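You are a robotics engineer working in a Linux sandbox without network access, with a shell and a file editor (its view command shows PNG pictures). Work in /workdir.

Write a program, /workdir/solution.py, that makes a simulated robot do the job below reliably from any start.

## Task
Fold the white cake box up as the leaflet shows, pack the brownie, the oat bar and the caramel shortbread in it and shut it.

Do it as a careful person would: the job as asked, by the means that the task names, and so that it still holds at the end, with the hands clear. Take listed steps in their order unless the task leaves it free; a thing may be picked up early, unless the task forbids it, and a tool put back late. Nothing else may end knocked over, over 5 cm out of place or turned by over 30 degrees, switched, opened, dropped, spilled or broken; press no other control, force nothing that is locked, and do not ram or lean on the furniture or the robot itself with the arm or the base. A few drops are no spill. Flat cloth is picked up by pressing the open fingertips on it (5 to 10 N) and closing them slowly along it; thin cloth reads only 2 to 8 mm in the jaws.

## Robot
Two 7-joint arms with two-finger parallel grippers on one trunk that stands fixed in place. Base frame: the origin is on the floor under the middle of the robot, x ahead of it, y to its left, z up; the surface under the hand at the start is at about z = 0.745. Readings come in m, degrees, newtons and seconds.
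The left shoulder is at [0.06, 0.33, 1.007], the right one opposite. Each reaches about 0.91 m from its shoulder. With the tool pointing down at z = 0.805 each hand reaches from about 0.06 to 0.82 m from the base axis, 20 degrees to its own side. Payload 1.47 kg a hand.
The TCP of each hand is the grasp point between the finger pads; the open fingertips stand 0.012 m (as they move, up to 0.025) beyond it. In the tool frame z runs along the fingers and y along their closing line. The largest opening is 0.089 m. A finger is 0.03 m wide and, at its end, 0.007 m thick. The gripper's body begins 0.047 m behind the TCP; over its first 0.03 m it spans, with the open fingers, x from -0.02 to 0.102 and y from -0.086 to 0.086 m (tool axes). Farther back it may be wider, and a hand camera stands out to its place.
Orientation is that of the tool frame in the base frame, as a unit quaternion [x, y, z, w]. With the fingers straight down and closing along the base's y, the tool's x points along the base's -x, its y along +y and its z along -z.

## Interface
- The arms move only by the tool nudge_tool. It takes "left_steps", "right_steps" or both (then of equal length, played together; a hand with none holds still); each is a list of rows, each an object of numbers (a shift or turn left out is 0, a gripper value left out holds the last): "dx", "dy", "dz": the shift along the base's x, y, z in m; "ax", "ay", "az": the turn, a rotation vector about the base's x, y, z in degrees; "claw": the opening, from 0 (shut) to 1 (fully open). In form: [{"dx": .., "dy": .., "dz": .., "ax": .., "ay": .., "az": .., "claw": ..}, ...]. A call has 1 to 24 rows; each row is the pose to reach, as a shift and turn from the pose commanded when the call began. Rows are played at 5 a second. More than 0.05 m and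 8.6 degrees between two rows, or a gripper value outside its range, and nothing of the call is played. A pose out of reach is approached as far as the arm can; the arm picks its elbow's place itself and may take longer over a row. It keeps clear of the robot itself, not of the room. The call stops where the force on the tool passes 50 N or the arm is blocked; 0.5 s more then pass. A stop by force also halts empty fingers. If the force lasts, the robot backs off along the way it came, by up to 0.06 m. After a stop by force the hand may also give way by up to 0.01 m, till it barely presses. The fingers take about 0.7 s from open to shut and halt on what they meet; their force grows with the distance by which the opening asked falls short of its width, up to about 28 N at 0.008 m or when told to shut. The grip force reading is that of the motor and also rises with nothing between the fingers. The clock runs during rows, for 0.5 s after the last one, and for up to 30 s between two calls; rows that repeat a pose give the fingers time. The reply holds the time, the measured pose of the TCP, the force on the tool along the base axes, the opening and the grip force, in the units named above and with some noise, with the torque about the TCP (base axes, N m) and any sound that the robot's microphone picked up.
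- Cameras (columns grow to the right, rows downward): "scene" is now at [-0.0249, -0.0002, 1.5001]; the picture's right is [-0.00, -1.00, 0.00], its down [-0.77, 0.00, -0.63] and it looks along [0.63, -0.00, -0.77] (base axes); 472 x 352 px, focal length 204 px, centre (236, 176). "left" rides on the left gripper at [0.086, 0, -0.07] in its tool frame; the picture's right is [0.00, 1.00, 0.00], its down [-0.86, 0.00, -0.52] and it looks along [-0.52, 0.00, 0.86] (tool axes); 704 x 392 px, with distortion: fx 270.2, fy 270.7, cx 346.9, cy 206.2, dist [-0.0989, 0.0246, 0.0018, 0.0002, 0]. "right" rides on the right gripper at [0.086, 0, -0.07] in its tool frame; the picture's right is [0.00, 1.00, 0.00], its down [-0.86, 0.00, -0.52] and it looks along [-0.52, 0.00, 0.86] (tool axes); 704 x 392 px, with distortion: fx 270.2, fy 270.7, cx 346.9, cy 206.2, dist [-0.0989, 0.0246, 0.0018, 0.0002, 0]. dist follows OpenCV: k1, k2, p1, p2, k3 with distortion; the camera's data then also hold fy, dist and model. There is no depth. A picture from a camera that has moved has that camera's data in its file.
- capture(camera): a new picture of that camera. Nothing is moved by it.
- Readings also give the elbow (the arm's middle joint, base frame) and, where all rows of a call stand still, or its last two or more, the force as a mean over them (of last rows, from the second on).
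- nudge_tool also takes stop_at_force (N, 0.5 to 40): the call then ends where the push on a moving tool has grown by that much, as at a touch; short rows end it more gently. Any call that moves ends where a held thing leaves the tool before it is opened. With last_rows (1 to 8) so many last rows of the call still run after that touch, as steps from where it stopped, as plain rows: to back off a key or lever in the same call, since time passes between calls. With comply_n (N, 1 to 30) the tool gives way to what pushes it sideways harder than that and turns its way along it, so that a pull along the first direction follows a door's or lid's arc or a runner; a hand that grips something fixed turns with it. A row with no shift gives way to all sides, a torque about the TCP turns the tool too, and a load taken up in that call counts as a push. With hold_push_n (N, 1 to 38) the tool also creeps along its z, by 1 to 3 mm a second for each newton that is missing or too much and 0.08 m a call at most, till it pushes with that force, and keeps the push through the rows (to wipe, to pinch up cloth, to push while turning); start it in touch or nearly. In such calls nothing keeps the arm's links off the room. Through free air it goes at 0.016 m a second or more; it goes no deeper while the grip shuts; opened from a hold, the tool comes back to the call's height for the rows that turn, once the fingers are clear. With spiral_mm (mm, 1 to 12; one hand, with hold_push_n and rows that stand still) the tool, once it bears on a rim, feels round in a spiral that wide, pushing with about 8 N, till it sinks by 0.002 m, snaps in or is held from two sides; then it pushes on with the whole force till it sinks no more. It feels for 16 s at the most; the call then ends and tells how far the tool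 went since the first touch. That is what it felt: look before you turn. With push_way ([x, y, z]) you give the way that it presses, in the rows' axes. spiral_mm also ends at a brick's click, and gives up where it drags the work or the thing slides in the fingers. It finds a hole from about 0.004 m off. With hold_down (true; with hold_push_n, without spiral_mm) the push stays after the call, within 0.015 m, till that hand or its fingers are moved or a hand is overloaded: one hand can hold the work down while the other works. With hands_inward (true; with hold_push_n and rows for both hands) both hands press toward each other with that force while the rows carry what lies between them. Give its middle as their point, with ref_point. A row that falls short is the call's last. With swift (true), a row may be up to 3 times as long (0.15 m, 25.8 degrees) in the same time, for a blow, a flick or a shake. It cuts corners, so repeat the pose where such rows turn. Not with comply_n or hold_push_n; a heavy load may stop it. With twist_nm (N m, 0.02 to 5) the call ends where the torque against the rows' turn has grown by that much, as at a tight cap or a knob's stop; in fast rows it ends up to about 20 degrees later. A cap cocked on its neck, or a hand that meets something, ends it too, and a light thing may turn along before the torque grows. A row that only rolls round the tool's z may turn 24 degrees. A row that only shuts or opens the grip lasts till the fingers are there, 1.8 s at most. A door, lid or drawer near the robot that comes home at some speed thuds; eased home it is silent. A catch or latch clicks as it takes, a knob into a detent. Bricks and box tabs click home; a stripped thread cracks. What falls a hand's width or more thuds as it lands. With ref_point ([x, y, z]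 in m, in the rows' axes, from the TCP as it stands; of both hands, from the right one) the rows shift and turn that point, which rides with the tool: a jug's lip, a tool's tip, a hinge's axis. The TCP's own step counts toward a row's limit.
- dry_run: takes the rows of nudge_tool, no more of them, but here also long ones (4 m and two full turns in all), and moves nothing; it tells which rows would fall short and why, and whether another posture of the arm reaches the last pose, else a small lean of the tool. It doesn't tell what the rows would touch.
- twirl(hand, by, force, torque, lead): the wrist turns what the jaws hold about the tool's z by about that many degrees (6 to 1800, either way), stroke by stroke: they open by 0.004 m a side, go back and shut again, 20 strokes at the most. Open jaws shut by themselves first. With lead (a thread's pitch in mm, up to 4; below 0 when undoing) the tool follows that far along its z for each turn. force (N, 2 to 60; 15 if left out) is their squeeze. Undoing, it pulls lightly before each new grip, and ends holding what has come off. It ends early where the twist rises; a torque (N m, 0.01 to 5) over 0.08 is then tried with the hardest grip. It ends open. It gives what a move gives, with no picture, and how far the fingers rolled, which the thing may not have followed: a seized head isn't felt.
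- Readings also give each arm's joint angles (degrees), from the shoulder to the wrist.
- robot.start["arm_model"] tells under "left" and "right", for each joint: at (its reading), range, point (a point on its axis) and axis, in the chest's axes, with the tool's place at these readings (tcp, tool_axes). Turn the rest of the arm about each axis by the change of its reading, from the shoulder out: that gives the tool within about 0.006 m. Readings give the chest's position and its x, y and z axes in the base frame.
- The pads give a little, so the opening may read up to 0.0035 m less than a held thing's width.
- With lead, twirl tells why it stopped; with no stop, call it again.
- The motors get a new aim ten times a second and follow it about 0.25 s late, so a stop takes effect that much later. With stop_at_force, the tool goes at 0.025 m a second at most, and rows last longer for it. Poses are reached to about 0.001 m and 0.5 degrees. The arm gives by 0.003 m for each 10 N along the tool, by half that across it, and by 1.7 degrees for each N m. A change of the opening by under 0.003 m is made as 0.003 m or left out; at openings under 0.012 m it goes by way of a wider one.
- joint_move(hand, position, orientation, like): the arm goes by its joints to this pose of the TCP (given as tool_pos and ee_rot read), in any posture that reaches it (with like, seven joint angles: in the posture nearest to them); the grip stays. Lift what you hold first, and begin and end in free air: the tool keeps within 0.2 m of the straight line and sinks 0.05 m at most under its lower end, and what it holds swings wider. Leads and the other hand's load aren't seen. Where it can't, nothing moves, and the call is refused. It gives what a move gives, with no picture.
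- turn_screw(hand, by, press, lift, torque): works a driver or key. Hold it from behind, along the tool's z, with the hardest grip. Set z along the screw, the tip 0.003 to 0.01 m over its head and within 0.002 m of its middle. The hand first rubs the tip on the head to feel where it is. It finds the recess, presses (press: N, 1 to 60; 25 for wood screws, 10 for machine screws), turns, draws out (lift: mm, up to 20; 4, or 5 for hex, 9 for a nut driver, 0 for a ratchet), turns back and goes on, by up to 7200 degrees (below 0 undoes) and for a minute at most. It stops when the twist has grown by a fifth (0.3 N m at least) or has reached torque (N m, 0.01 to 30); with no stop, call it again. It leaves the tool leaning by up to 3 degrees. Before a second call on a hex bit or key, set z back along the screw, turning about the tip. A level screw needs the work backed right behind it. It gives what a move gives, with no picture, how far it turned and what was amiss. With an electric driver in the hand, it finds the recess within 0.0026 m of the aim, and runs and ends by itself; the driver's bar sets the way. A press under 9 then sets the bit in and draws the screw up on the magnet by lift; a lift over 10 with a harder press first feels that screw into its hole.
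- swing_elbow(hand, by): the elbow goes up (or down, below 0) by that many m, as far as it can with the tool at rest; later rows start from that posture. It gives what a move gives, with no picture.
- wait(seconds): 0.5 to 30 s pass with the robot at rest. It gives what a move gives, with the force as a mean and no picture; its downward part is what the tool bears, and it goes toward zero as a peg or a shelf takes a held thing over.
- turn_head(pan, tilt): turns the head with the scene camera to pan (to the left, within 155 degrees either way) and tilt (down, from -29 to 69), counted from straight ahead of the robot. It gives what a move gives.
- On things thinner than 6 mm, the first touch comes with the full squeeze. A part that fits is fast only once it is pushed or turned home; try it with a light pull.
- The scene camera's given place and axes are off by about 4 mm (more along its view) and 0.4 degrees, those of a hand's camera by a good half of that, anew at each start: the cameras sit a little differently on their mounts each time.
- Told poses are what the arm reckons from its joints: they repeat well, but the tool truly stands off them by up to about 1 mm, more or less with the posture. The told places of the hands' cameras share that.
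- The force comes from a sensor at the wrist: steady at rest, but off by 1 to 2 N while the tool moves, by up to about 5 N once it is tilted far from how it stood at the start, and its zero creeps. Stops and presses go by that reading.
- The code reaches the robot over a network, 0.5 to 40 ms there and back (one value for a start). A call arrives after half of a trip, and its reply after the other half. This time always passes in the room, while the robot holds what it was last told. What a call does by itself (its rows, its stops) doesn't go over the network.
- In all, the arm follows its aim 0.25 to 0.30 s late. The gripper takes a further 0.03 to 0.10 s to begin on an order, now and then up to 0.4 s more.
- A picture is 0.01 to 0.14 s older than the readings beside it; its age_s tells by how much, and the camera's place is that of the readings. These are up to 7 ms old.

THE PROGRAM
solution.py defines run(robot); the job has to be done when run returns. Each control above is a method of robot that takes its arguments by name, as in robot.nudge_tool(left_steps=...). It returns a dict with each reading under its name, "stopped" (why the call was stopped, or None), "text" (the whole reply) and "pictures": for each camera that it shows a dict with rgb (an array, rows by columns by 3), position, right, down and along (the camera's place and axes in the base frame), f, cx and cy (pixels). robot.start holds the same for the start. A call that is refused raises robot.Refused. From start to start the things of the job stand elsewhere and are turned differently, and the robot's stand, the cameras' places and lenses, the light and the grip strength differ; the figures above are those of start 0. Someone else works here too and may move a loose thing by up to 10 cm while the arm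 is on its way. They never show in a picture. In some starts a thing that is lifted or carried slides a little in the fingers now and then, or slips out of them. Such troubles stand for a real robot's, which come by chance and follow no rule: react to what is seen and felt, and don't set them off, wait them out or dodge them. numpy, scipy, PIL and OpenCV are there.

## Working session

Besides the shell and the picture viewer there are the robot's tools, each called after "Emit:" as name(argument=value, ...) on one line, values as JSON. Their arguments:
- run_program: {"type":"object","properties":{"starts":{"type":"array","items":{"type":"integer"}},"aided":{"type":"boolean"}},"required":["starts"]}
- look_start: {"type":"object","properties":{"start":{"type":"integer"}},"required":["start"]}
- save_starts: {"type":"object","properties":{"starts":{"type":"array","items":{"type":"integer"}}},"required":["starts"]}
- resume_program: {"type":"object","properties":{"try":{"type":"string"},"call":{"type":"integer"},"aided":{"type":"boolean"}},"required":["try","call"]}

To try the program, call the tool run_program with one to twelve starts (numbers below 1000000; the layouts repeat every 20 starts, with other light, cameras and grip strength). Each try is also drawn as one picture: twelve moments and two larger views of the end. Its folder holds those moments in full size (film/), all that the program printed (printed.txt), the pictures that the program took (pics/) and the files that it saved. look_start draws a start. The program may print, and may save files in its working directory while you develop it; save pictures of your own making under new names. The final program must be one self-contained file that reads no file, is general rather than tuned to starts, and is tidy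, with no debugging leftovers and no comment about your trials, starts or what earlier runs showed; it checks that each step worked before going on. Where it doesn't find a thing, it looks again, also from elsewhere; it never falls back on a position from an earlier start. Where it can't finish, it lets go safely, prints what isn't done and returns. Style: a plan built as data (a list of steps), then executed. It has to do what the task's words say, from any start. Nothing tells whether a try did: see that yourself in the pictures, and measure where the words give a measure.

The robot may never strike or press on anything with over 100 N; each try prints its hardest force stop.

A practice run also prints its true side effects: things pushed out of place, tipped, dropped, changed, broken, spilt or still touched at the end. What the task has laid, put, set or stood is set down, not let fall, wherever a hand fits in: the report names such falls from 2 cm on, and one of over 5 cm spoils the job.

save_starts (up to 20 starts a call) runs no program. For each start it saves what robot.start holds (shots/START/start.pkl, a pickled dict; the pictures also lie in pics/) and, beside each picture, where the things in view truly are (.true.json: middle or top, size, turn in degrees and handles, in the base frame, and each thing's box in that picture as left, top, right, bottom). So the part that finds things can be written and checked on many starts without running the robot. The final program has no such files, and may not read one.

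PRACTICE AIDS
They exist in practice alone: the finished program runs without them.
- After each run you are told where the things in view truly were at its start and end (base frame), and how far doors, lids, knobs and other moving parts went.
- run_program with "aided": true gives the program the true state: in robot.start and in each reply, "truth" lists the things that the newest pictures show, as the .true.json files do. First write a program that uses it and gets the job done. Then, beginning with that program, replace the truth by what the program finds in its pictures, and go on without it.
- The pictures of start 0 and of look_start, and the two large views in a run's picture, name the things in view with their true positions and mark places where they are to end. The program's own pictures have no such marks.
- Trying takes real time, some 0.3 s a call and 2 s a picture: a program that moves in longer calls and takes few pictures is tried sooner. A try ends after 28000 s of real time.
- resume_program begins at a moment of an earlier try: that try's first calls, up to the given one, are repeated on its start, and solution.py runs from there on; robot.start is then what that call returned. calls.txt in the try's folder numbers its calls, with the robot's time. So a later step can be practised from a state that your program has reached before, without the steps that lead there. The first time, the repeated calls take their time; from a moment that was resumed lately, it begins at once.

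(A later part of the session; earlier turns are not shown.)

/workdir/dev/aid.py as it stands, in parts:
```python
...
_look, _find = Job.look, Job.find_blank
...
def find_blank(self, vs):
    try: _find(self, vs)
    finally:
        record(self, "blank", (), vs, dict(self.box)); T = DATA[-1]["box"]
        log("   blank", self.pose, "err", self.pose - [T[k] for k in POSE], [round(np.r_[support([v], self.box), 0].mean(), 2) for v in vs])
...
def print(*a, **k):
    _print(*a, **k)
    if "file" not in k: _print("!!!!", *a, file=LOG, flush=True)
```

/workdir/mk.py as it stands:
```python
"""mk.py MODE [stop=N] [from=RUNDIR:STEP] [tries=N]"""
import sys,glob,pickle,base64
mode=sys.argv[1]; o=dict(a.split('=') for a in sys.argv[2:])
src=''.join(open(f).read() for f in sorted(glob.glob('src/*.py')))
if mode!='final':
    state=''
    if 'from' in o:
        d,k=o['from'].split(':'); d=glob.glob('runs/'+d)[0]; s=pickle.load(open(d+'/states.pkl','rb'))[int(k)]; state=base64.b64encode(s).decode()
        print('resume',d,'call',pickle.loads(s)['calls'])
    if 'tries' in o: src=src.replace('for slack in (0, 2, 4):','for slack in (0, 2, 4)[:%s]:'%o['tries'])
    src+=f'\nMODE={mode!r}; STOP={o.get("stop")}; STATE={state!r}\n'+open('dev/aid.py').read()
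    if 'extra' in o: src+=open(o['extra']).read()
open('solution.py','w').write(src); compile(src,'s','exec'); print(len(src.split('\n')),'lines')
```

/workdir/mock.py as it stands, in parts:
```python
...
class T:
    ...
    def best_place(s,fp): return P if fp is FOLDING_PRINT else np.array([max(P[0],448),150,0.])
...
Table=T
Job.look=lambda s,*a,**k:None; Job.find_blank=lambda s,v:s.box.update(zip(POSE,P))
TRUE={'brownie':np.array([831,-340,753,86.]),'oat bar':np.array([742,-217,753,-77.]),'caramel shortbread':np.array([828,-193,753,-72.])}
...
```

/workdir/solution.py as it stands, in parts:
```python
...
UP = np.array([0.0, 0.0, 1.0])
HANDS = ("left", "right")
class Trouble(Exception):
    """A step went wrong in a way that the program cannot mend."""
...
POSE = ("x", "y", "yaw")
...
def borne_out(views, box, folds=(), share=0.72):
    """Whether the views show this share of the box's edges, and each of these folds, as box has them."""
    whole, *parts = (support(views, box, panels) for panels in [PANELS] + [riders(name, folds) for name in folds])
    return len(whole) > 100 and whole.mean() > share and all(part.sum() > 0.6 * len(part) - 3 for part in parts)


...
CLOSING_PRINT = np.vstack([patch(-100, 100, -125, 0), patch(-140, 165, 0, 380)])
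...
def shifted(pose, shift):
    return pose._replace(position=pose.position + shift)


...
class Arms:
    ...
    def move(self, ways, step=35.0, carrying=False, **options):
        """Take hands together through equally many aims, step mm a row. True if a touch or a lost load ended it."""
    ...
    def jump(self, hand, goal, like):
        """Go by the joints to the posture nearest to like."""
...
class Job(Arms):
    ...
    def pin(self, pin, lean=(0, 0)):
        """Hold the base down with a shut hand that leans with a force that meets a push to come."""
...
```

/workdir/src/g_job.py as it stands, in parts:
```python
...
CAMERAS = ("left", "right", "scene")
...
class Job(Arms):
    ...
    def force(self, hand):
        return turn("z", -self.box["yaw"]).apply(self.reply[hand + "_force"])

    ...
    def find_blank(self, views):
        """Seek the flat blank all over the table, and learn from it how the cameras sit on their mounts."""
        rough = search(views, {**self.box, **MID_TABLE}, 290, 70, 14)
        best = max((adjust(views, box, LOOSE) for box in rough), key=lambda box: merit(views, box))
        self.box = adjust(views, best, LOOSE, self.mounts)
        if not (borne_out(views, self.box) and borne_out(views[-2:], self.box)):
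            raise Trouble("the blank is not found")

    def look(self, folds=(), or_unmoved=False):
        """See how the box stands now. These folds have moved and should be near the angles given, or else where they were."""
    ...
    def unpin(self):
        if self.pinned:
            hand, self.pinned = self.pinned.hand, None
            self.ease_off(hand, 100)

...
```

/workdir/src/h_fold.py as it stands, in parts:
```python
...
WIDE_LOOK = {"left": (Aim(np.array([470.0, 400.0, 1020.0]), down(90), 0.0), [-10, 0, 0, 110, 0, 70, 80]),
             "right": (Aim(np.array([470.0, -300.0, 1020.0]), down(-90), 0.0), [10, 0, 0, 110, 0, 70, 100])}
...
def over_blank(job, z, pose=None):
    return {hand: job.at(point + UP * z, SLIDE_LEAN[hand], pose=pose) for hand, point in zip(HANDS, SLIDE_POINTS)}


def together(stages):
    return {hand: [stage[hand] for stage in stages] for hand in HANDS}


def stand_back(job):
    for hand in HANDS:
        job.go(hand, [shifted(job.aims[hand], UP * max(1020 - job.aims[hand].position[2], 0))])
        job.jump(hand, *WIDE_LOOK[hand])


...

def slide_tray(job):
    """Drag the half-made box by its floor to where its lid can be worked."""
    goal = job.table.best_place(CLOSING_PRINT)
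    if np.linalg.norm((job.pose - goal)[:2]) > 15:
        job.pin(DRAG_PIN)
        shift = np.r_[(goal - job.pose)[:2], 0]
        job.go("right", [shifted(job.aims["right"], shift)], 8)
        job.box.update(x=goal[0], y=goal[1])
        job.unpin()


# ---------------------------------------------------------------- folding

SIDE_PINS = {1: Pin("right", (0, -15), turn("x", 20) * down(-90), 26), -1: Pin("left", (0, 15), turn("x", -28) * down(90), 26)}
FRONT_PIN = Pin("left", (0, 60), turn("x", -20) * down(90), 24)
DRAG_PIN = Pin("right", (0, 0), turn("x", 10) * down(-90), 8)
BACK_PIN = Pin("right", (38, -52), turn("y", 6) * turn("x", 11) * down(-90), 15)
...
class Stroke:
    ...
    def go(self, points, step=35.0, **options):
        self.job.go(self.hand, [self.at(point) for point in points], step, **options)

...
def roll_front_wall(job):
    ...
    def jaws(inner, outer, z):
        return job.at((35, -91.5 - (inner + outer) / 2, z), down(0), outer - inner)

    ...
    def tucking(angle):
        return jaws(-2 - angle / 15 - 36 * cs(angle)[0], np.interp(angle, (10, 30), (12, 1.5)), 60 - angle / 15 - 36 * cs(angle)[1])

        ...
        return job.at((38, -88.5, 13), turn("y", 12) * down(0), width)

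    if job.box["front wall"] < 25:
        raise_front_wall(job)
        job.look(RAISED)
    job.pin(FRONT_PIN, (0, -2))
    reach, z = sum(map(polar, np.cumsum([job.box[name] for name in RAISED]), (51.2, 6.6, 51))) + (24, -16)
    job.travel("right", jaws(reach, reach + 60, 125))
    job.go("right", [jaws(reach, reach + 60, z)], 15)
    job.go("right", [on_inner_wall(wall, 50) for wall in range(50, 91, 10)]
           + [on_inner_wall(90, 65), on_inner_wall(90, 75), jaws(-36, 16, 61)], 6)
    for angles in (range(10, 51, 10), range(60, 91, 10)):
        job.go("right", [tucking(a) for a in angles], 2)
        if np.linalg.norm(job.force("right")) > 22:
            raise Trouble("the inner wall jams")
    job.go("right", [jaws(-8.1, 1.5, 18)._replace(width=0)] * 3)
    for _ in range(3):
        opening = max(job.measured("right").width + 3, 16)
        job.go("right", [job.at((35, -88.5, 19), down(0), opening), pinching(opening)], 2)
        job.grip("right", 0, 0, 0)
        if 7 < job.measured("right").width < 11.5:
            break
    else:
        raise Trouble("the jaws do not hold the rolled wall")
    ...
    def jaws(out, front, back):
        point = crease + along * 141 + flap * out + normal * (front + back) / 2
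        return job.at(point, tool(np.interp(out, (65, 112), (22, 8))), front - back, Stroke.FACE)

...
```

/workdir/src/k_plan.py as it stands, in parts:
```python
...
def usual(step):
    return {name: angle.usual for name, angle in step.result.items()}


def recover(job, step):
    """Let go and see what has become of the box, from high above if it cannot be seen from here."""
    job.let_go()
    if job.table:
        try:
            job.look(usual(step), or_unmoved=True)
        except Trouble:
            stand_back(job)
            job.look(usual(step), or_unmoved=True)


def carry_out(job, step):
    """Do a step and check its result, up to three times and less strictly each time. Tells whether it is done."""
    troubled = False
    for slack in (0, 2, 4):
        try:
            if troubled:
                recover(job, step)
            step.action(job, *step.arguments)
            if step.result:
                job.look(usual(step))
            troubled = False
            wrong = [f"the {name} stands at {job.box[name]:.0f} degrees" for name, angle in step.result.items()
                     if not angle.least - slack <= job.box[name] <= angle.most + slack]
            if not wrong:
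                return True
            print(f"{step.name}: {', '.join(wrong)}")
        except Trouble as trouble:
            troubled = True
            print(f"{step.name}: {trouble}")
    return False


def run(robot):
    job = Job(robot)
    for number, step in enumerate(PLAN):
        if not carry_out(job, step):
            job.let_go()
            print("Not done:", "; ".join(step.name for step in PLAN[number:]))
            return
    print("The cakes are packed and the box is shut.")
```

```bash
cd /workdir; for s in 71 94 73; do ./lg.sh 068_start$s 8 14 | cut -c1-90 | tail -4;  ./lg.sh 068_start$s 9 5 | grep look | head -1; done; python3 - <<'E'
p='src/h_fold.py'; s=open(p).read()
s=s.replace('''def stand_back(job):
    for hand in HANDS:
        job.go(hand, [shifted(job.aims[hand], UP * max(1020 - job.aims[hand].position[2], 0))])
        job.jump(hand, *WIDE_LOOK[hand])
''','''def stand_back(job, ahead=0):
    for hand, (pose, posture) in WIDE_LOOK.items():
        job.go(hand, [shifted(job.aims[hand], UP * max(1020 - job.aims[hand].position[2], 0))])
        job.jump(hand, shifted(pose, (ahead, 0, 0)), posture)
''')
s=s.replace('''    stand_back(job)
    views += job.views(*CAMERAS)
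    job.find_blank(views)
    job.move(together([over_blank(job, 170)]))
    views += job.views("left", "right")
    job.find_blank(views)
''','''    for ahead in (0, 90, -70):
        stand_back(job, ahead)
        views += job.views(*CAMERAS)
        if job.find_blank(views):
            job.move(together([over_blank(job, 170)]))
            views += job.views("left", "right")
            if job.find_blank(views):
                break
        views = []
    else:
        raise Trouble("the blank is not found")
''')
s=s.replace('''        job.box.update(x=goal[0], y=goal[1])
        job.unpin()
''','''        job.box.update(x=goal[0], y=goal[1])
        job.unpin()
        job.look()
        if np.linalg.norm((job.pose - goal)[:2]) > 30:
            raise Trouble("the box does not slide to the packing place")
''')
s=s.replace('''    job.go("right", [jaws(reach, reach + 60, z)], 15)
''','''    job.go("right", [jaws(reach, reach + 60, max(z, 62))], 15)
''')
s=s.replace('''    for angles in (range(10, 51, 10), range(60, 91, 10)):
        job.go("right", [tucking(a) for a in angles], 2)
        if np.linalg.norm(job.force("right")) > 22:
            raise Trouble("the inner wall jams")
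''','''    if job.go("right", [tucking(a) for a in range(10, 91, 10)], 2, stop_at_force=22):
        raise Trouble("the inner wall jams")
''')
open(p,'w').write(s)
p='src/g_job.py'; s=open(p).read()
s=s.replace('''and learn from it how the cameras sit on their mounts."""''','''and learn from it how the cameras sit. Tells whether it is found."""''')
s=s.replace('''        if not (borne_out(views, self.box) and borne_out(views[-2:], self.box)):
            raise Trouble("the blank is not found")
''','''        return borne_out(views, self.box) and borne_out(views[-2:], self.box)
''')
open(p,'w').write(s)
p='dev/aid.py'; s=open(p).read()
s=s.replace("    try: _find(self, vs)","    try: return _find(self, vs)")
open(p,'w').write(s)
p='src/k_plan.py'; s=open(p).read()
a=s.index('def carry_out'); b=s.index('def run(')
s=s[:a]+'''def faults(job, step, slack):
    return [f"the {name} stands at {job.box[name]:.0f} degrees" for name, angle in step.result.items()
            if not angle.least - slack <= job.box[name] <= angle.most + slack]


def carry_out(job, step):
    """Do a step and check its result, up to three times and less strictly each time. Tells whether it is done."""
    troubled = False
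    for slack in (0, 2, 4):
        try:
            if troubled:
                recover(job, step)
            if not troubled or not step.result or faults(job, step, 0):
                step.action(job, *step.arguments)
                if step.result:
                    job.look(usual(step))
            troubled = False
            if not faults(job, step, slack):
                return True
            print(f"{step.name}: {', '.join(faults(job, step, slack))}")
        except Trouble as trouble:
            troubled = True
            print(f"{step.name}: {trouble}")
    return False


'''+s[b:]
open(p,'w').write(s)
s=open('mock.py').read().replace("Job.find_blank=lambda s,v:s.box.update(zip(POSE,P))","Job.find_blank=lambda s,v:s.box.update(zip(POSE,P)) or True"); open('mock.py','w').write(s)
E
python3 mk.py final; python3 - <<'E'
import ast,re,collections
s=open('/workdir/solution.py').read(); t=ast.parse(s)
names=collections.Counter(re.findall(r'\w+',s))
for n in ast.walk(t):
    if isinstance(n,(ast.FunctionDef,ast.ClassDef)) and names[n.name]<2: print('unused',n.name)
    if isinstance(n,ast.Name) and isinstance(n.ctx,ast.Store) and names[n.id]<2: print('unused',n.id)
print([i+1 for i,l in enumerate(s.split('\n')) if len(l)>140])
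E
```

```text
 215 351s R [0.7 0.1 4.9] F[-0.7 -0.7 7. ] j7=128 |[0 1 1] t0
 look [436.6 196.5 -0.1] err [0.8 0.4 -0.1] 0.91 0.3s
 219 353s R [48.2 -44.3 4.9] F[-3.4 1.7 8.1] j7=120 |[32 -25 1] t0
 220 355s R [-3.1 2.2 103.6] F[-0.2 -0. -0.9] j7=125 |[-19 21 1] t0
 look [469. 172. 1.4] err [0.2 1. -0.4] 0.92 0.3s
 227 376s R [-0.1 0.4 5.5] F[-0.5 -0.3 7.4] j7=123 |[-1 1 1] t0
 look [461. 152.3 -0.6] err [-1.2 -1. 0. ] 0.94 0.2s
 231 378s R [27.2 -2.6 5.6] F[-2.9 0.5 9.5] w0.0/19 j7=122 |[18 1 1] t0
 232 380s R [0.3 -0. 106.2] F[0.4 0.6 0.3] j7=126 |[-9 3 1] t0
 look [479.5 152. 0.7] err [0.8 -0.5 0.4] 0.93 0.2s
== 8 slide the box to the packing place (after call 204)
 look [494.6 158.9 -2.9] err [0.8 -0.7 0. ] 0.91 0.3s
1503 lines
unused run
[]
```

```bash
cd /workdir; python3 - <<'E'
p='src/h_fold.py'; s=open(p).read()
a=s.index('def slide_tray'); b=s.index('# ---------------------------------------------------------------- folding')
s=s[:a]+'''def slide_tray(job):
    """Drag the half-made box by its floor to where its lid can be worked."""
    goal = job.table.best_place(CLOSING_PRINT)
    for tolerance in (15, 15, 25, 35):
        if np.linalg.norm((job.pose - goal)[:2]) < tolerance:
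            return
        job.pin(DRAG_PIN)
        shift = (goal - job.pose)[:2]
        job.go("right", [shifted(job.aims["right"], np.r_[shift, 0])], 8)
        job.box.update(zip(POSE, job.pose[:2] + 0.8 * shift))
        job.unpin()
        job.look()
    raise Trouble("the box does not slide to the packing place")


'''+s[b:]
open(p,'w').write(s)
E
python3 mk.py final; timeout 500 python3 mock.py 480 150 2>&1 | grep -v "held down" | tail -4 | cut -c1-90; cp solution.py /tmp/final_a.py
```

```text
1504 lines
    set caramel shortbread [510. 188. 748.  90.]
pack the caramel shortbread              t=1351 low=  73 stretch= 622 gap= 198
   trouble the tuck does not go in
shut the lid                             t=1411 low=  29 stretch= 602 gap= 136
```

Emit:
run_program(starts=[100,101,102,103,105,106,107,108,112,115])

```text
start 100: the program ran to its end; ended at 746 s after 464 calls; force stops 0; side effects: none; picture: runs/069_start100/film.png
truly, at the start (base frame, m): white cake box middle [0.584, 0.096, 0.746], turned 20.0 degrees; brownie middle [0.57, -0.277, 0.765], turned -58.0 degrees; white cake box inside top [0.583, 0.098, 0.748], turned 20.0 degrees; oat bar middle [0.65, -0.235, 0.764], turned -65.0 degrees; caramel shortbread middle [0.73, -0.193, 0.764], turned -60.0 degrees; serving slate middle [0.65, -0.235, 0.749], turned -62.0 degrees; white cake box left side middle [0.478, 0.058, 0.746], turned to 0.0 degrees (shut 90.0, open 0.0); white cake box left back ear middle [0.439, 0.168, 0.746], turned to 0.0 degrees (shut 90.0, open 0.0); white cake box left front ear middle [0.518, -0.053, 0.746], turned to -0.0 degrees (shut 90.0, open 0.0); white cake box back wall middle [0.544, 0.206, 0.746], turned to -0.0 degrees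 (shut 90.0, open 0.0); white cake box left lid wing middle [0.409, 0.28, 0.746], turned to 0.0 degrees (shut 90.0, open 0.0); white cake box inner wall middle [0.643, -0.068, 0.746], turned to 0.0 degrees (shut 90.0, open 0.0); white cake box front wall middle [0.624, -0.014, 0.746], turned to -0.0 degrees (shut 90.0, open 0.0); white cake box wall top middle [0.633, -0.041, 0.746], turned to -0.0 degrees (shut 90.0, open 0.0); white cake box lid middle [0.506, 0.312, 0.746], turned to 0.0 degrees (shut 90.0, open 0.0)
truly, at the end (base frame, m): white cake box middle [0.479, 0.145, 0.746], turned 1.0 degrees; white cake box wall top middle [0.481, 0.057, 0.798], turned to 78.6 degrees (shut 90.0, open 0.0); white cake box lid flap middle [0.481, 0.064, 0.776], turned to 90.0 degrees (shut 90.0, open 0.0); white cake box front wall middle [0.481, 0.053, 0.772], turned to 89.6 degrees (shut 90.0, open 0.0); white cake box inner wall middle [0.481, 0.06, 0.774], turned to 100.5 degrees (shut 90.0, open 0.0); white cake box back wall middle [0.477, 0.237, 0.772], turned to 90.0 degrees (shut 90.0, open 0.0); white cake box right front ear middle [0.539, 0.058, 0.772], turned to 89.6 degrees (shut 90.0, open 0.0); white cake box right back ear middle [0.535, 0.235, 0.772], turned to 89.6 degrees (shut 90.0, open 0.0); white cake box lid middle [0.479, 0.15, 0.797], turned to 90.2 degrees (shut 90.0, open 0.0); white cake box left lid wing middle [0.397, 0.145, 0.777], turned to 90.4 degrees (shut 90.0, open 0.0); white cake box right lid wing middle [0.561, 0.149, 0.777], turned to 90.6 degrees (shut 90.0, open 0.0); white cake box right side middle [0.566, 0.147, 0.772], turned to 89.2 degrees (shut 90.0, open 0.0); white cake box left side middle [0.392, 0.143, 0.772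], turned to 89.2 degrees (shut 90.0, open 0.0); serving slate middle [0.65, -0.235, 0.749], turned -62.0 degrees; cake box leaflet middle [0.878, 0.213, 0.878], turned -77.0 degrees
truly, parts that move: white cake box left side turns from 90 (shut) to 0 (open) degrees: 0 at the start, -0.9 to 161.3 on the way, 89.2 at the end; white cake box left back ear turns from 90 (shut) to 0 (open) degrees: 0 at the start, -78.7 to 157 on the way, 90 at the end; white cake box left front ear turns from 90 (shut) to 0 (open) degrees: -0 at the start, -78.7 to 158.1 on the way, 89.6 at the end; white cake box back wall turns from 90 (shut) to 0 (open) degrees: -0 at the start, -0.4 to 90.5 on the way, 90 at the end; white cake box left lid wing turns from 90 (shut) to 0 (open) degrees: 0 at the start, 0 to 172 on the way, 90.4 at the end; white cake box inner wall turns from 90 (shut) to 0 (open) degrees: 0 at the start, 0 to 126.9 on the way, 100.5 at the end; white cake box front wall turns from 90 (shut) to 0 (open) degrees: -0 at the start, -0.1 to 90.6 on the way, 89.6 at the end; white cake box wall top turns from 90 (shut) to 0 (open) degrees: -0 at the start, -0 to 80.6 on the way, 78.6 at the end
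The cakes are packed and the box is shut.

start 101: the program ran to its end; ended at 768 s after 464 calls; force stops 0; side effects: none; picture: runs/069_start101/film.png
truly, at the start (base frame, m): white cake box middle [0.571, 0.164, 0.746], turned -14.0 degrees; brownie middle [0.643, -0.114, 0.765], turned 159.0 degrees; white cake box inside top [0.572, 0.166, 0.748], turned -14.0 degrees; oat bar middle [0.605, -0.196, 0.764], turned 152.0 degrees; caramel shortbread middle [0.567, -0.278, 0.764], turned 157.0 degrees; serving slate middle [0.605, -0.196, 0.749], turned 155.0 degrees; white cake box inner wall middle [0.528, -0.005, 0.746], turned to 0.0 degrees (shut 90.0, open 0.0); white cake box wall top middle [0.535, 0.023, 0.746], turned to -0.0 degrees (shut 90.0, open 0.0); white cake box front wall middle [0.542, 0.051, 0.746], turned to -0.0 degrees (shut 90.0, open 0.0); white cake box left front ear middle [0.434, 0.078, 0.746], turned to -0.0 degrees (shut 90.0, open 0.0); white cake box left side middle [0.463, 0.192, 0.746], turned to 0.0 degrees (shut 90.0, open 0.0); white cake box right front ear middle [0.651, 0.023, 0.746], turned to -0.0 degrees (shut 90.0, open 0.0); white cake box left back ear middle [0.492, 0.305, 0.746], turned to 0.0 degrees (shut 90.0, open 0.0); white cake box back wall middle [0.601, 0.278, 0.746], turned to -0.0 degrees (shut 90.0, open 0.0)
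truly, at the end (base frame, m): white cake box middle [0.488, 0.148, 0.746], turned -2.0 degrees; white cake box wall top middle [0.486, 0.06, 0.798], turned to 78.8 degrees (shut 90.0, open 0.0); white cake box lid flap middle [0.486, 0.067, 0.776], turned to 90.0 degrees (shut 90.0, open 0.0); white cake box front wall middle [0.485, 0.056, 0.772], turned to 89.6 degrees (shut 90.0, open 0.0); white cake box inner wall middle [0.486, 0.063, 0.774], turned to 100.2 degrees (shut 90.0, open 0.0); white cake box back wall middle [0.491, 0.24, 0.772], turned to 90.0 degrees (shut 90.0, open 0.0); white cake box right front ear middle [0.543, 0.058, 0.772], turned to 89.6 degrees (shut 90.0, open 0.0); white cake box right back ear middle [0.549, 0.235, 0.772], turned to 89.6 degrees (shut 90.0, open 0.0); white cake box lid middle [0.488, 0.153, 0.797], turned to 90.1 degrees (shut 90.0, open 0.0); white cake box right lid wing middle [0.57, 0.147, 0.777], turned to 90.1 degrees (shut 90.0, open 0.0); white cake box left lid wing middle [0.406, 0.152, 0.777], turned to 90.6 degrees (shut 90.0, open 0.0); white cake box left side middle [0.401, 0.151, 0.772], turned to 89.2 degrees (shut 90.0, open 0.0); white cake box right side middle [0.575, 0.146, 0.772], turned to 89.2 degrees (shut 90.0, open 0.0); serving slate middle [0.605, -0.196, 0.749], turned 155.0 degrees; cake box leaflet middle [0.882, 0.111, 0.878], turned -88.0 degrees
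truly, parts that move: white cake box inner wall turns from 90 (shut) to 0 (open) degrees: 0 at the start, 0 to 127.5 on the way, 100.2 at the end; white cake box wall top turns from 90 (shut) to 0 (open) degrees: -0 at the start, -0 to 80.9 on the way, 78.8 at the end; white cake box front wall turns from 90 (shut) to 0 (open) degrees: -0 at the start, -0.1 to 90.6 on the way, 89.6 at the end; white cake box left front ear turns from 90 (shut) to 0 (open) degrees: -0 at the start, -78.5 to 155.5 on the way, 89.6 at the end; white cake box left side turns from 90 (shut) to 0 (open) degrees: 0 at the start, -0.8 to 161.3 on the way, 89.2 at the end; white cake box right front ear turns from 90 (shut) to 0 (open) degrees: -0 at the start, -77.1 to 90.3 on the way, 89.6 at the end; white cake box left back ear turns from 90 (shut) to 0 (open) degrees: 0 at the start, -78.5 to 156.5 on the way, 90 at the end; white cake box back wall turns from 90 (shut) to 0 (open) degrees: -0 at the start, -0.9 to 90.5 on the way, 90 at the end
The cakes are packed and the box is shut.

start 102: the program ran to its end; ended at 752 s after 476 calls; force stops 0; side effects: none; picture: runs/069_start102/film.png
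truly, at the start (base frame, m): white cake box middle [0.518, 0.152, 0.746], turned -1.0 degrees; brownie middle [0.614, -0.191, 0.765], turned 131.0 degrees; white cake box inside top [0.518, 0.153, 0.748], turned -1.0 degrees; oat bar middle [0.542, -0.245, 0.764], turned 124.0 degrees; caramel shortbread middle [0.469, -0.298, 0.764], turned 129.0 degrees; white cake box left side middle [0.406, 0.154, 0.746], turned to 0.0 degrees (shut 90.0, open 0.0); white cake box left back ear middle [0.408, 0.271, 0.746], turned to 0.0 degrees (shut 90.0, open 0.0); white cake box left front ear middle [0.403, 0.036, 0.746], turned to -0.0 degrees (shut 90.0, open 0.0); white cake box front wall middle [0.515, 0.034, 0.746], turned to -0.0 degrees (shut 90.0, open 0.0); white cake box back wall middle [0.52, 0.269, 0.746], turned to -0.0 degrees (shut 90.0, open 0.0); white cake box wall top middle [0.515, 0.005, 0.746], turned to -0.0 degrees (shut 90.0, open 0.0); serving slate middle [0.542, -0.245, 0.749], turned 127.0 degrees; white cake box inner wall middle [0.514, -0.023, 0.746], turned to 0.0 degrees (shut 90.0, open 0.0); white cake box right side middle [0.63, 0.149, 0.746], turned to 0.0 degrees (shut 90.0, open 0.0); white cake box right back ear middle [0.632, 0.266, 0.746], turned to 0.0 degrees (shut 90.0, open 0.0); white cake box right front ear middle [0.627, 0.032, 0.746], turned to -0.0 degrees (shut 90.0, open 0.0)
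truly, at the end (base frame, m): white cake box middle [0.476, 0.137, 0.746], turned 0.0 degrees; white cake box wall top middle [0.477, 0.049, 0.798], turned to 79.8 degrees (shut 90.0, open 0.0); white cake box front wall middle [0.477, 0.046, 0.772], turned to 89.5 degrees (shut 90.0, open 0.0); white cake box lid flap middle [0.477, 0.056, 0.775], turned to 89.8 degrees (shut 90.0, open 0.0); white cake box back wall middle [0.475, 0.229, 0.772], turned to 90.0 degrees (shut 90.0, open 0.0); white cake box inner wall middle [0.477, 0.053, 0.774], turned to 99.3 degrees (shut 90.0, open 0.0); white cake box right front ear middle [0.534, 0.049, 0.772], turned to 89.6 degrees (shut 90.0, open 0.0); white cake box right back ear middle [0.534, 0.226, 0.772], turned to 89.6 degrees (shut 90.0, open 0.0); white cake box lid middle [0.476, 0.142, 0.797], turned to 90.4 degrees (shut 90.0, open 0.0); white cake box left lid wing middle [0.394, 0.138, 0.777], turned to 90.8 degrees (shut 90.0, open 0.0); white cake box right lid wing middle [0.558, 0.14, 0.777], turned to 90.2 degrees (shut 90.0, open 0.0); white cake box left side middle [0.389, 0.137, 0.772], turned to 89.2 degrees (shut 90.0, open 0.0); white cake box right side middle [0.563, 0.138, 0.772], turned to 89.2 degrees (shut 90.0, open 0.0); serving slate middle [0.542, -0.245, 0.749], turned 127.0 degrees; cake box leaflet middle [0.856, 0.161, 0.878], turned -94.0 degrees
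truly, parts that move: white cake box left side turns from 90 (shut) to 0 (open) degrees: 0 at the start, 0 to 161.4 on the way, 89.2 at the end; white cake box left back ear turns from 90 (shut) to 0 (open) degrees: 0 at the start, -78.8 to 156.4 on the way, 90 at the end; white cake box left front ear turns from 90 (shut) to 0 (open) degrees: -0 at the start, -78.8 to 158.3 on the way, 89.6 at the end; white cake box front wall turns from 90 (shut) to 0 (open) degrees: -0 at the start, -0.1 to 90.6 on the way, 89.5 at the end; white cake box back wall turns from 90 (shut) to 0 (open) degrees: -0 at the start, -0.7 to 90.5 on the way, 90 at the end; white cake box wall top turns from 90 (shut) to 0 (open) degrees: -0 at the start, -0 to 82 on the way, 79.8 at the end; white cake box inner wall turns from 90 (shut) to 0 (open) degrees: 0 at the start, 0 to 126.4 on the way, 99.3 at the end; white cake box right side turns from 90 (shut) to 0 (open) degrees: 0 at the start, 0 to 160.5 on the way, 89.2 at the end
pack the oat bar: the oat bar has slipped out of the fingers
The cakes are packed and the box is shut.

start 103: the program ran to its end; ended at 749 s after 458 calls; force stops 0; side effects: none; picture: runs/069_start103/film.png
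truly, at the start (base frame, m): white cake box middle [0.443, 0.097, 0.746], turned 36.0 degrees; brownie middle [0.623, -0.229, 0.765], turned 77.0 degrees; white cake box inside top [0.442, 0.099, 0.748], turned 36.0 degrees; oat bar middle [0.537, -0.203, 0.764], turned 70.0 degrees; caramel shortbread middle [0.451, -0.177, 0.764], turned 75.0 degrees; serving slate middle [0.537, -0.203, 0.749], turned 73.0 degrees; white cake box inner wall middle [0.547, -0.043, 0.746], turned to -0.0 degrees (shut 90.0, open 0.0); white cake box left side middle [0.353, 0.03, 0.746], turned to 0.0 degrees (shut 90.0, open 0.0); white cake box back wall middle [0.374, 0.191, 0.746], turned to -0.0 degrees (shut 90.0, open 0.0); white cake box left back ear middle [0.284, 0.125, 0.746], turned to 0.0 degrees (shut 90.0, open 0.0); white cake box left front ear middle [0.423, -0.064, 0.746], turned to -0.0 degrees (shut 90.0, open 0.0); white cake box wall top middle [0.53, -0.02, 0.746], turned to -0.0 degrees (shut 90.0, open 0.0); white cake box front wall middle [0.513, 0.003, 0.746], turned to -0.0 degrees (shut 90.0, open 0.0); white cake box right side middle [0.533, 0.164, 0.746], turned to -0.0 degrees (shut 90.0, open 0.0); white cake box right back ear middle [0.464, 0.258, 0.746], turned to 0.0 degrees (shut 90.0, open 0.0); white cake box lid middle [0.307, 0.282, 0.746], turned to -0.0 degrees (shut 90.0, open 0.0)
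truly, at the end (base frame, m): white cake box middle [0.477, 0.144, 0.746], turned -1.0 degrees; white cake box wall top middle [0.475, 0.056, 0.798], turned to 78.1 degrees (shut 90.0, open 0.0); white cake box lid flap middle [0.475, 0.063, 0.776], turned to 89.5 degrees (shut 90.0, open 0.0); white cake box front wall middle [0.474, 0.052, 0.772], turned to 89.6 degrees (shut 90.0, open 0.0); white cake box inner wall middle [0.475, 0.059, 0.774], turned to 100.9 degrees (shut 90.0, open 0.0); white cake box back wall middle [0.479, 0.236, 0.772], turned to 89.5 degrees (shut 90.0, open 0.0); white cake box right front ear middle [0.532, 0.054, 0.772], turned to 89.6 degrees (shut 90.0, open 0.0); white cake box right back ear middle [0.537, 0.231, 0.772], turned to 89.6 degrees (shut 90.0, open 0.0); white cake box lid middle [0.477, 0.15, 0.797], turned to 90.6 degrees (shut 90.0, open 0.0); white cake box left lid wing middle [0.395, 0.148, 0.777], turned to 90.1 degrees (shut 90.0, open 0.0); white cake box right lid wing middle [0.558, 0.144, 0.777], turned to 91.4 degrees (shut 90.0, open 0.0); white cake box right side middle [0.564, 0.142, 0.772], turned to 89.2 degrees (shut 90.0, open 0.0); white cake box left side middle [0.39, 0.146, 0.772], turned to 89.2 degrees (shut 90.0, open 0.0); serving slate middle [0.537, -0.203, 0.749], turned 73.0 degrees; cake box leaflet middle [0.808, 0.145, 0.878], turned -93.0 degrees
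truly, parts that move: white cake box inner wall turns from 90 (shut) to 0 (open) degrees: -0 at the start, -0 to 127 on the way, 100.9 at the end; white cake box left side turns from 90 (shut) to 0 (open) degrees: 0 at the start, 0 to 161.2 on the way, 89.2 at the end; white cake box back wall turns from 90 (shut) to 0 (open) degrees: -0 at the start, -0.7 to 90.5 on the way, 89.5 at the end; white cake box left back ear turns from 90 (shut) to 0 (open) degrees: 0 at the start, -78.5 to 155.6 on the way, 90 at the end; white cake box left front ear turns from 90 (shut) to 0 (open) degrees: -0 at the start, -78.5 to 155.9 on the way, 89.8 at the end; white cake box wall top turns from 90 (shut) to 0 (open) degrees: -0 at the start, -0 to 80.2 on the way, 78.1 at the end; white cake box front wall turns from 90 (shut) to 0 (open) degrees: -0 at the start, -0.1 to 90.6 on the way, 89.6 at the end; white cake box right side turns from 90 (shut) to 0 (open) degrees: -0 at the start, -0 to 160.7 on the way, 89.2 at the end
The cakes are packed and the box is shut.

start 105: the program ran to its end; ended at 788 s after 502 calls; force stops 0; side effects: none; picture: runs/069_start105/film.png
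truly, at the start (base frame, m): white cake box middle [0.513, 0.194, 0.746], turned -4.0 degrees; brownie middle [0.553, -0.257, 0.765], turned 11.0 degrees; white cake box inside top [0.513, 0.196, 0.748], turned -4.0 degrees; oat bar middle [0.543, -0.167, 0.764], turned 4.0 degrees; caramel shortbread middle [0.532, -0.078, 0.764], turned 9.0 degrees; white cake box left front ear middle [0.393, 0.084, 0.746], turned to -0.0 degrees (shut 90.0, open 0.0); white cake box front wall middle [0.505, 0.077, 0.746], turned to -0.0 degrees (shut 90.0, open 0.0); white cake box left side middle [0.401, 0.202, 0.746], turned to 0.0 degrees (shut 90.0, open 0.0); white cake box wall top middle [0.503, 0.048, 0.746], turned to -0.0 degrees (shut 90.0, open 0.0); white cake box inner wall middle [0.501, 0.02, 0.746], turned to 0.0 degrees (shut 90.0, open 0.0); white cake box right front ear middle [0.617, 0.069, 0.746], turned to -0.0 degrees (shut 90.0, open 0.0); white cake box right side middle [0.625, 0.186, 0.746], turned to 0.0 degrees (shut 90.0, open 0.0); white cake box left back ear middle [0.41, 0.318, 0.746], turned to 0.0 degrees (shut 90.0, open 0.0); white cake box back wall middle [0.521, 0.311, 0.746], turned to -0.0 degrees (shut 90.0, open 0.0); white cake box right back ear middle [0.633, 0.303, 0.746], turned to 0.0 degrees (shut 90.0, open 0.0); serving slate middle [0.543, -0.167, 0.749], turned 7.0 degrees
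truly, at the end (base frame, m): white cake box middle [0.483, 0.166, 0.746], turned 2.0 degrees; white cake box wall top middle [0.486, 0.078, 0.798], turned to 77.9 degrees (shut 90.0, open 0.0); white cake box lid flap middle [0.486, 0.085, 0.776], turned to 89.3 degrees (shut 90.0, open 0.0); white cake box front wall middle [0.486, 0.075, 0.772], turned to 89.6 degrees (shut 90.0, open 0.0); white cake box inner wall middle [0.486, 0.082, 0.774], turned to 101.1 degrees (shut 90.0, open 0.0); white cake box back wall middle [0.48, 0.258, 0.772], turned to 89.3 degrees (shut 90.0, open 0.0); white cake box right front ear middle [0.543, 0.08, 0.772], turned to 89.6 degrees (shut 90.0, open 0.0); white cake box right back ear middle [0.539, 0.256, 0.772], turned to 89.6 degrees (shut 90.0, open 0.0); white cake box lid middle [0.483, 0.172, 0.797], turned to 90.7 degrees (shut 90.0, open 0.0); white cake box left lid wing middle [0.401, 0.166, 0.778], turned to 90.3 degrees (shut 90.0, open 0.0); white cake box right lid wing middle [0.565, 0.171, 0.778], turned to 90.6 degrees (shut 90.0, open 0.0); white cake box left side middle [0.396, 0.164, 0.772], turned to 89.2 degrees (shut 90.0, open 0.0); white cake box right side middle [0.57, 0.169, 0.772], turned to 89.2 degrees (shut 90.0, open 0.0); serving slate middle [0.543, -0.167, 0.749], turned 7.0 degrees
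truly, parts that move: white cake box left front ear turns from 90 (shut) to 0 (open) degrees: -0 at the start, -77.6 to 156.3 on the way, 89.8 at the end; white cake box front wall turns from 90 (shut) to 0 (open) degrees: -0 at the start, -0 to 90.6 on the way, 89.6 at the end; white cake box left side turns from 90 (shut) to 0 (open) degrees: 0 at the start, -2 to 161 on the way, 89.2 at the end; white cake box wall top turns from 90 (shut) to 0 (open) degrees: -0 at the start, -0 to 80.2 on the way, 77.9 at the end; white cake box inner wall turns from 90 (shut) to 0 (open) degrees: 0 at the start, 0 to 127.2 on the way, 101.1 at the end; white cake box right front ear turns from 90 (shut) to 0 (open) degrees: -0 at the start, -77.2 to 90.3 on the way, 89.6 at the end; white cake box right side turns from 90 (shut) to 0 (open) degrees: 0 at the start, 0 to 160.8 on the way, 89.2 at the end; white cake box left back ear turns from 90 (shut) to 0 (open) degrees: 0 at the start, -77.6 to 155.5 on the way, 90 at the end
raise the front wall: a pose is out of reach
roll the front wall over the ears: a pose is out of reach
The cakes are packed and the box is shut.

start 106: the program ran to its end; ended at 772 s after 503 calls; force stops 0; side effects: none; picture: runs/069_start106/film.png
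truly, at the start (base frame, m): white cake box middle [0.463, 0.082, 0.746], turned 8.0 degrees; brownie middle [0.655, -0.241, 0.765], turned -70.0 degrees; white cake box inside top [0.463, 0.084, 0.748], turned 8.0 degrees; oat bar middle [0.742, -0.217, 0.764], turned -77.0 degrees; caramel shortbread middle [0.828, -0.193, 0.764], turned -72.0 degrees; white cake box left side middle [0.352, 0.067, 0.746], turned to 0.0 degrees (shut 90.0, open 0.0); white cake box left back ear middle [0.336, 0.182, 0.746], turned to 0.0 degrees (shut 90.0, open 0.0); white cake box back wall middle [0.447, 0.198, 0.746], turned to -0.0 degrees (shut 90.0, open 0.0); white cake box left front ear middle [0.368, -0.05, 0.746], turned to -0.0 degrees (shut 90.0, open 0.0); white cake box front wall middle [0.479, -0.034, 0.746], turned to -0.0 degrees (shut 90.0, open 0.0); white cake box wall top middle [0.483, -0.063, 0.746], turned to -0.0 degrees (shut 90.0, open 0.0); white cake box right side middle [0.574, 0.098, 0.746], turned to 0.0 degrees (shut 90.0, open 0.0); white cake box inner wall middle [0.487, -0.091, 0.746], turned to 0.0 degrees (shut 90.0, open 0.0); white cake box left lid wing middle [0.33, 0.298, 0.746], turned to 0.0 degrees (shut 90.0, open 0.0); white cake box right back ear middle [0.558, 0.213, 0.746], turned to 0.0 degrees (shut 90.0, open 0.0); white cake box lid middle [0.431, 0.309, 0.746], turned to 0.0 degrees (shut 90.0, open 0.0)
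truly, at the end (base frame, m): white cake box middle [0.47, 0.144, 0.746], turned 1.0 degrees; white cake box wall top middle [0.471, 0.056, 0.798], turned to 80.2 degrees (shut 90.0, open 0.0); white cake box front wall middle [0.471, 0.052, 0.772], turned to 89.5 degrees (shut 90.0, open 0.0); white cake box lid flap middle [0.471, 0.063, 0.775], turned to 89.8 degrees (shut 90.0, open 0.0); white cake box inner wall middle [0.471, 0.059, 0.774], turned to 98.9 degrees (shut 90.0, open 0.0); white cake box back wall middle [0.469, 0.236, 0.772], turned to 90.0 degrees (shut 90.0, open 0.0); white cake box right front ear middle [0.529, 0.056, 0.772], turned to 89.6 degrees (shut 90.0, open 0.0); white cake box right back ear middle [0.528, 0.233, 0.772], turned to 89.6 degrees (shut 90.0, open 0.0); white cake box lid middle [0.47, 0.149, 0.797], turned to 90.4 degrees (shut 90.0, open 0.0); white cake box left lid wing middle [0.389, 0.145, 0.777], turned to 90.7 degrees (shut 90.0, open 0.0); white cake box right lid wing middle [0.552, 0.147, 0.777], turned to 90.6 degrees (shut 90.0, open 0.0); white cake box right side middle [0.557, 0.145, 0.772], turned to 89.2 degrees (shut 90.0, open 0.0); white cake box left side middle [0.384, 0.143, 0.772], turned to 89.2 degrees (shut 90.0, open 0.0); cake box leaflet middle [0.763, 0.206, 0.878], turned -88.0 degrees; serving slate middle [0.742, -0.217, 0.749], turned -74.0 degrees
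truly, parts that move: white cake box left side turns from 90 (shut) to 0 (open) degrees: 0 at the start, 0 to 161.3 on the way, 89.2 at the end; white cake box left back ear turns from 90 (shut) to 0 (open) degrees: 0 at the start, -78.6 to 155.4 on the way, 90 at the end; white cake box back wall turns from 90 (shut) to 0 (open) degrees: -0 at the start, -0.8 to 90.5 on the way, 90 at the end; white cake box left front ear turns from 90 (shut) to 0 (open) degrees: -0 at the start, -78.6 to 157.5 on the way, 89.6 at the end; white cake box front wall turns from 90 (shut) to 0 (open) degrees: -0 at the start, -0 to 90.6 on the way, 89.5 at the end; white cake box wall top turns from 90 (shut) to 0 (open) degrees: -0 at the start, -0 to 82.3 on the way, 80.2 at the end; white cake box right side turns from 90 (shut) to 0 (open) degrees: 0 at the start, 0 to 160.5 on the way, 89.2 at the end; white cake box inner wall turns from 90 (shut) to 0 (open) degrees: 0 at the start, 0 to 126.5 on the way, 98.9 at the end
The cakes are packed and the box is shut.

start 107: the program ran to its end; ended at 323 s after 213 calls; force stops 0; side effects: none; picture: runs/069_start107/film.png
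truly, at the start (base frame, m): white cake box middle [0.448, 0.197, 0.746], turned -15.0 degrees; brownie middle [0.566, -0.061, 0.765], turned -164.0 degrees; white cake box inside top [0.448, 0.198, 0.748], turned -15.0 degrees; oat bar middle [0.585, -0.149, 0.764], turned -171.0 degrees; caramel shortbread middle [0.604, -0.237, 0.764], turned -166.0 degrees; white cake box back wall middle [0.479, 0.31, 0.746], turned to -0.0 degrees (shut 90.0, open 0.0); white cake box right side middle [0.556, 0.167, 0.746], turned to 0.0 degrees (shut 90.0, open 0.0); white cake box left side middle [0.34, 0.226, 0.746], turned to 0.0 degrees (shut 90.0, open 0.0); white cake box right back ear middle [0.587, 0.279, 0.746], turned to 0.0 degrees (shut 90.0, open 0.0); white cake box left back ear middle [0.371, 0.339, 0.746], turned to 0.0 degrees (shut 90.0, open 0.0); white cake box front wall middle [0.417, 0.084, 0.746], turned to -0.0 degrees (shut 90.0, open 0.0); white cake box lid middle [0.509, 0.418, 0.746], turned to 0.0 degrees (shut 90.0, open 0.0); white cake box wall top middle [0.409, 0.056, 0.746], turned to -0.0 degrees (shut 90.0, open 0.0); white cake box right front ear middle [0.525, 0.054, 0.746], turned to -0.0 degrees (shut 90.0, open 0.0); white cake box left front ear middle [0.309, 0.113, 0.746], turned to -0.0 degrees (shut 90.0, open 0.0); serving slate middle [0.585, -0.149, 0.749], turned -168.0 degrees
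truly, at the end (base frame, m): white cake box middle [0.406, 0.249, 0.746], turned -2.0 degrees; brownie middle [0.566, -0.061, 0.765], turned -164.0 degrees; white cake box inside top [0.406, 0.251, 0.748], turned -2.0 degrees; oat bar middle [0.585, -0.149, 0.764], turned -171.0 degrees; caramel shortbread middle [0.604, -0.237, 0.764], turned -166.0 degrees; white cake box inner wall middle [0.401, 0.087, 0.785], turned to 27.8 degrees (shut 90.0, open 0.0); white cake box wall top middle [0.401, 0.106, 0.765], turned to 3.4 degrees (shut 90.0, open 0.0); white cake box front wall middle [0.402, 0.134, 0.755], turned to 19.0 degrees (shut 90.0, open 0.0); white cake box right front ear middle [0.462, 0.156, 0.773], turned to 83.8 degrees (shut 90.0, open 0.0); white cake box left front ear middle [0.344, 0.16, 0.773], turned to 84.0 degrees (shut 90.0, open 0.0); white cake box back wall middle [0.409, 0.367, 0.747], turned to 0.0 degrees (shut 90.0, open 0.0); white cake box left back ear middle [0.303, 0.363, 0.771], turned to -39.8 degrees (shut 90.0, open 0.0); white cake box left side middle [0.318, 0.252, 0.772], turned to 87.3 degrees (shut 90.0, open 0.0); white cake box right back ear middle [0.514, 0.357, 0.771], turned to -37.5 degrees (shut 90.0, open 0.0); white cake box right side middle [0.493, 0.247, 0.772], turned to 87.2 degrees (shut 90.0, open 0.0); white cake box lid middle [0.412, 0.479, 0.747], turned to -0.0 degrees (shut 90.0, open 0.0)
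truly, parts that move: white cake box back wall turns from 90 (shut) to 0 (open) degrees: -0 at the start, -0 to 0.4 on the way, 0 at the end; white cake box right side turns from 90 (shut) to 0 (open) degrees: 0 at the start, 0 to 160.7 on the way, 87.2 at the end; white cake box left side turns from 90 (shut) to 0 (open) degrees: 0 at the start, 0 to 161.3 on the way, 87.3 at the end; white cake box right back ear turns from 90 (shut) to 0 (open) degrees: 0 at the start, -76.7 to 0.1 on the way, -37.5 at the end; white cake box left back ear turns from 90 (shut) to 0 (open) degrees: 0 at the start, -78.7 to 0.3 on the way, -39.8 at the end; white cake box front wall turns from 90 (shut) to 0 (open) degrees: -0 at the start, -0.1 to 41.8 on the way, 19 at the end; white cake box lid turns from 90 (shut) to 0 (open) degrees: 0 at the start, -0.4 to 0 on the way, -0 at the end; white cake box wall top turns from 90 (shut) to 0 (open) degrees: -0 at the start, -0 to 15.1 on the way, 3.4 at the end
raise the front wall: a pose is out of reach
raise the front wall: a pose is out of reach
raise the front wall: a pose is out of reach
Not done: raise the front wall; roll the front wall over the ears; slide the box to the packing place; fold the near back ear in; fold the far back ear in; lift the lid; raise the back wall; fold the far wing; fold the near wing; fold the tuck; pack the brownie; pack the oat bar; pack the caramel shortbread; shut the lid

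start 108: the program ran to its end; ended at 676 s after 407 calls; force stops 0; side effects: none; picture: runs/069_start108/film.png
truly, at the start (base frame, m): white cake box middle [0.456, 0.067, 0.746], turned 45.0 degrees; brownie middle [0.434, -0.2, 0.765], turned -140.0 degrees; white cake box inside top [0.455, 0.068, 0.748], turned 45.0 degrees; oat bar middle [0.487, -0.273, 0.764], turned -147.0 degrees; caramel shortbread middle [0.54, -0.345, 0.764], turned -142.0 degrees; serving slate middle [0.487, -0.273, 0.749], turned -144.0 degrees; white cake box back wall middle [0.374, 0.15, 0.746], turned to -0.0 degrees (shut 90.0, open 0.0); white cake box right side middle [0.536, 0.146, 0.746], turned to -0.0 degrees (shut 90.0, open 0.0); white cake box right back ear middle [0.454, 0.229, 0.746], turned to 0.0 degrees (shut 90.0, open 0.0); white cake box left side middle [0.377, -0.012, 0.746], turned to 0.0 degrees (shut 90.0, open 0.0); white cake box left back ear middle [0.295, 0.071, 0.746], turned to 0.0 degrees (shut 90.0, open 0.0); white cake box front wall middle [0.539, -0.017, 0.746], turned to -0.0 degrees (shut 90.0, open 0.0); white cake box right front ear middle [0.619, 0.062, 0.746], turned to -0.0 degrees (shut 90.0, open 0.0); white cake box lid middle [0.295, 0.23, 0.746], turned to -0.0 degrees (shut 90.0, open 0.0); white cake box wall top middle [0.559, -0.037, 0.746], turned to -0.0 degrees (shut 90.0, open 0.0); white cake box right lid wing middle [0.366, 0.304, 0.746], turned to 0.0 degrees (shut 90.0, open 0.0)
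truly, at the end (base frame, m): white cake box middle [0.439, 0.153, 0.746], turned 2.0 degrees; brownie middle [0.434, -0.2, 0.765], turned -140.0 degrees; white cake box inside top [0.439, 0.155, 0.748], turned 2.0 degrees; oat bar middle [0.487, -0.273, 0.764], turned -147.0 degrees; caramel shortbread middle [0.54, -0.345, 0.764], turned -142.0 degrees; white cake box lid flap middle [0.429, 0.433, 0.89], turned to 49.0 degrees (shut 90.0, open 0.0); white cake box lid middle [0.431, 0.361, 0.818], turned to 11.8 degrees (shut 90.0, open 0.0); white cake box right lid wing middle [0.513, 0.355, 0.836], turned to 90.2 degrees (shut 90.0, open 0.0); white cake box left lid wing middle [0.35, 0.349, 0.836], turned to 90.6 degrees (shut 90.0, open 0.0); white cake box back wall middle [0.435, 0.268, 0.757], turned to 24.2 degrees (shut 90.0, open 0.0); white cake box left back ear middle [0.377, 0.241, 0.773], turned to 85.7 degrees (shut 90.0, open 0.0); white cake box right back ear middle [0.494, 0.245, 0.773], turned to 87.3 degrees (shut 90.0, open 0.0); serving slate middle [0.487, -0.273, 0.749], turned -144.0 degrees; white cake box right side middle [0.526, 0.156, 0.772], turned to 88.7 degrees (shut 90.0, open 0.0); white cake box left side middle [0.352, 0.15, 0.772], turned to 88.7 degrees (shut 90.0, open 0.0)
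truly, parts that move: white cake box back wall turns from 90 (shut) to 0 (open) degrees: -0 at the start, -0.9 to 38.6 on the way, 24.2 at the end; white cake box right side turns from 90 (shut) to 0 (open) degrees: -0 at the start, -0 to 160.8 on the way, 88.7 at the end; white cake box right back ear turns from 90 (shut) to 0 (open) degrees: 0 at the start, -77.1 to 87.4 on the way, 87.3 at the end; white cake box left side turns from 90 (shut) to 0 (open) degrees: 0 at the start, 0 to 161.5 on the way, 88.7 at the end; white cake box left back ear turns from 90 (shut) to 0 (open) degrees: 0 at the start, -78.9 to 155.7 on the way, 85.7 at the end; white cake box front wall turns from 90 (shut) to 0 (open) degrees: -0 at the start, -0.1 to 90.6 on the way, 89.5 at the end; white cake box right front ear turns from 90 (shut) to 0 (open) degrees: -0 at the start, -77.2 to 90.5 on the way, 89.6 at the end; white cake box lid turns from 90 (shut) to 0 (open) degrees: -0 at the start, -0.4 to 38.5 on the way, 11.8 at the end
pack the brownie: the brownie is not found
pack the brownie: the brownie is not found
pack the brownie: the brownie is not found
Not done: pack the brownie; pack the oat bar; pack the caramel shortbread; shut the lid

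start 112: the program ran to its end; ended at 761 s after 492 calls; force stops 0; side effects: none; picture: runs/069_start112/film.png
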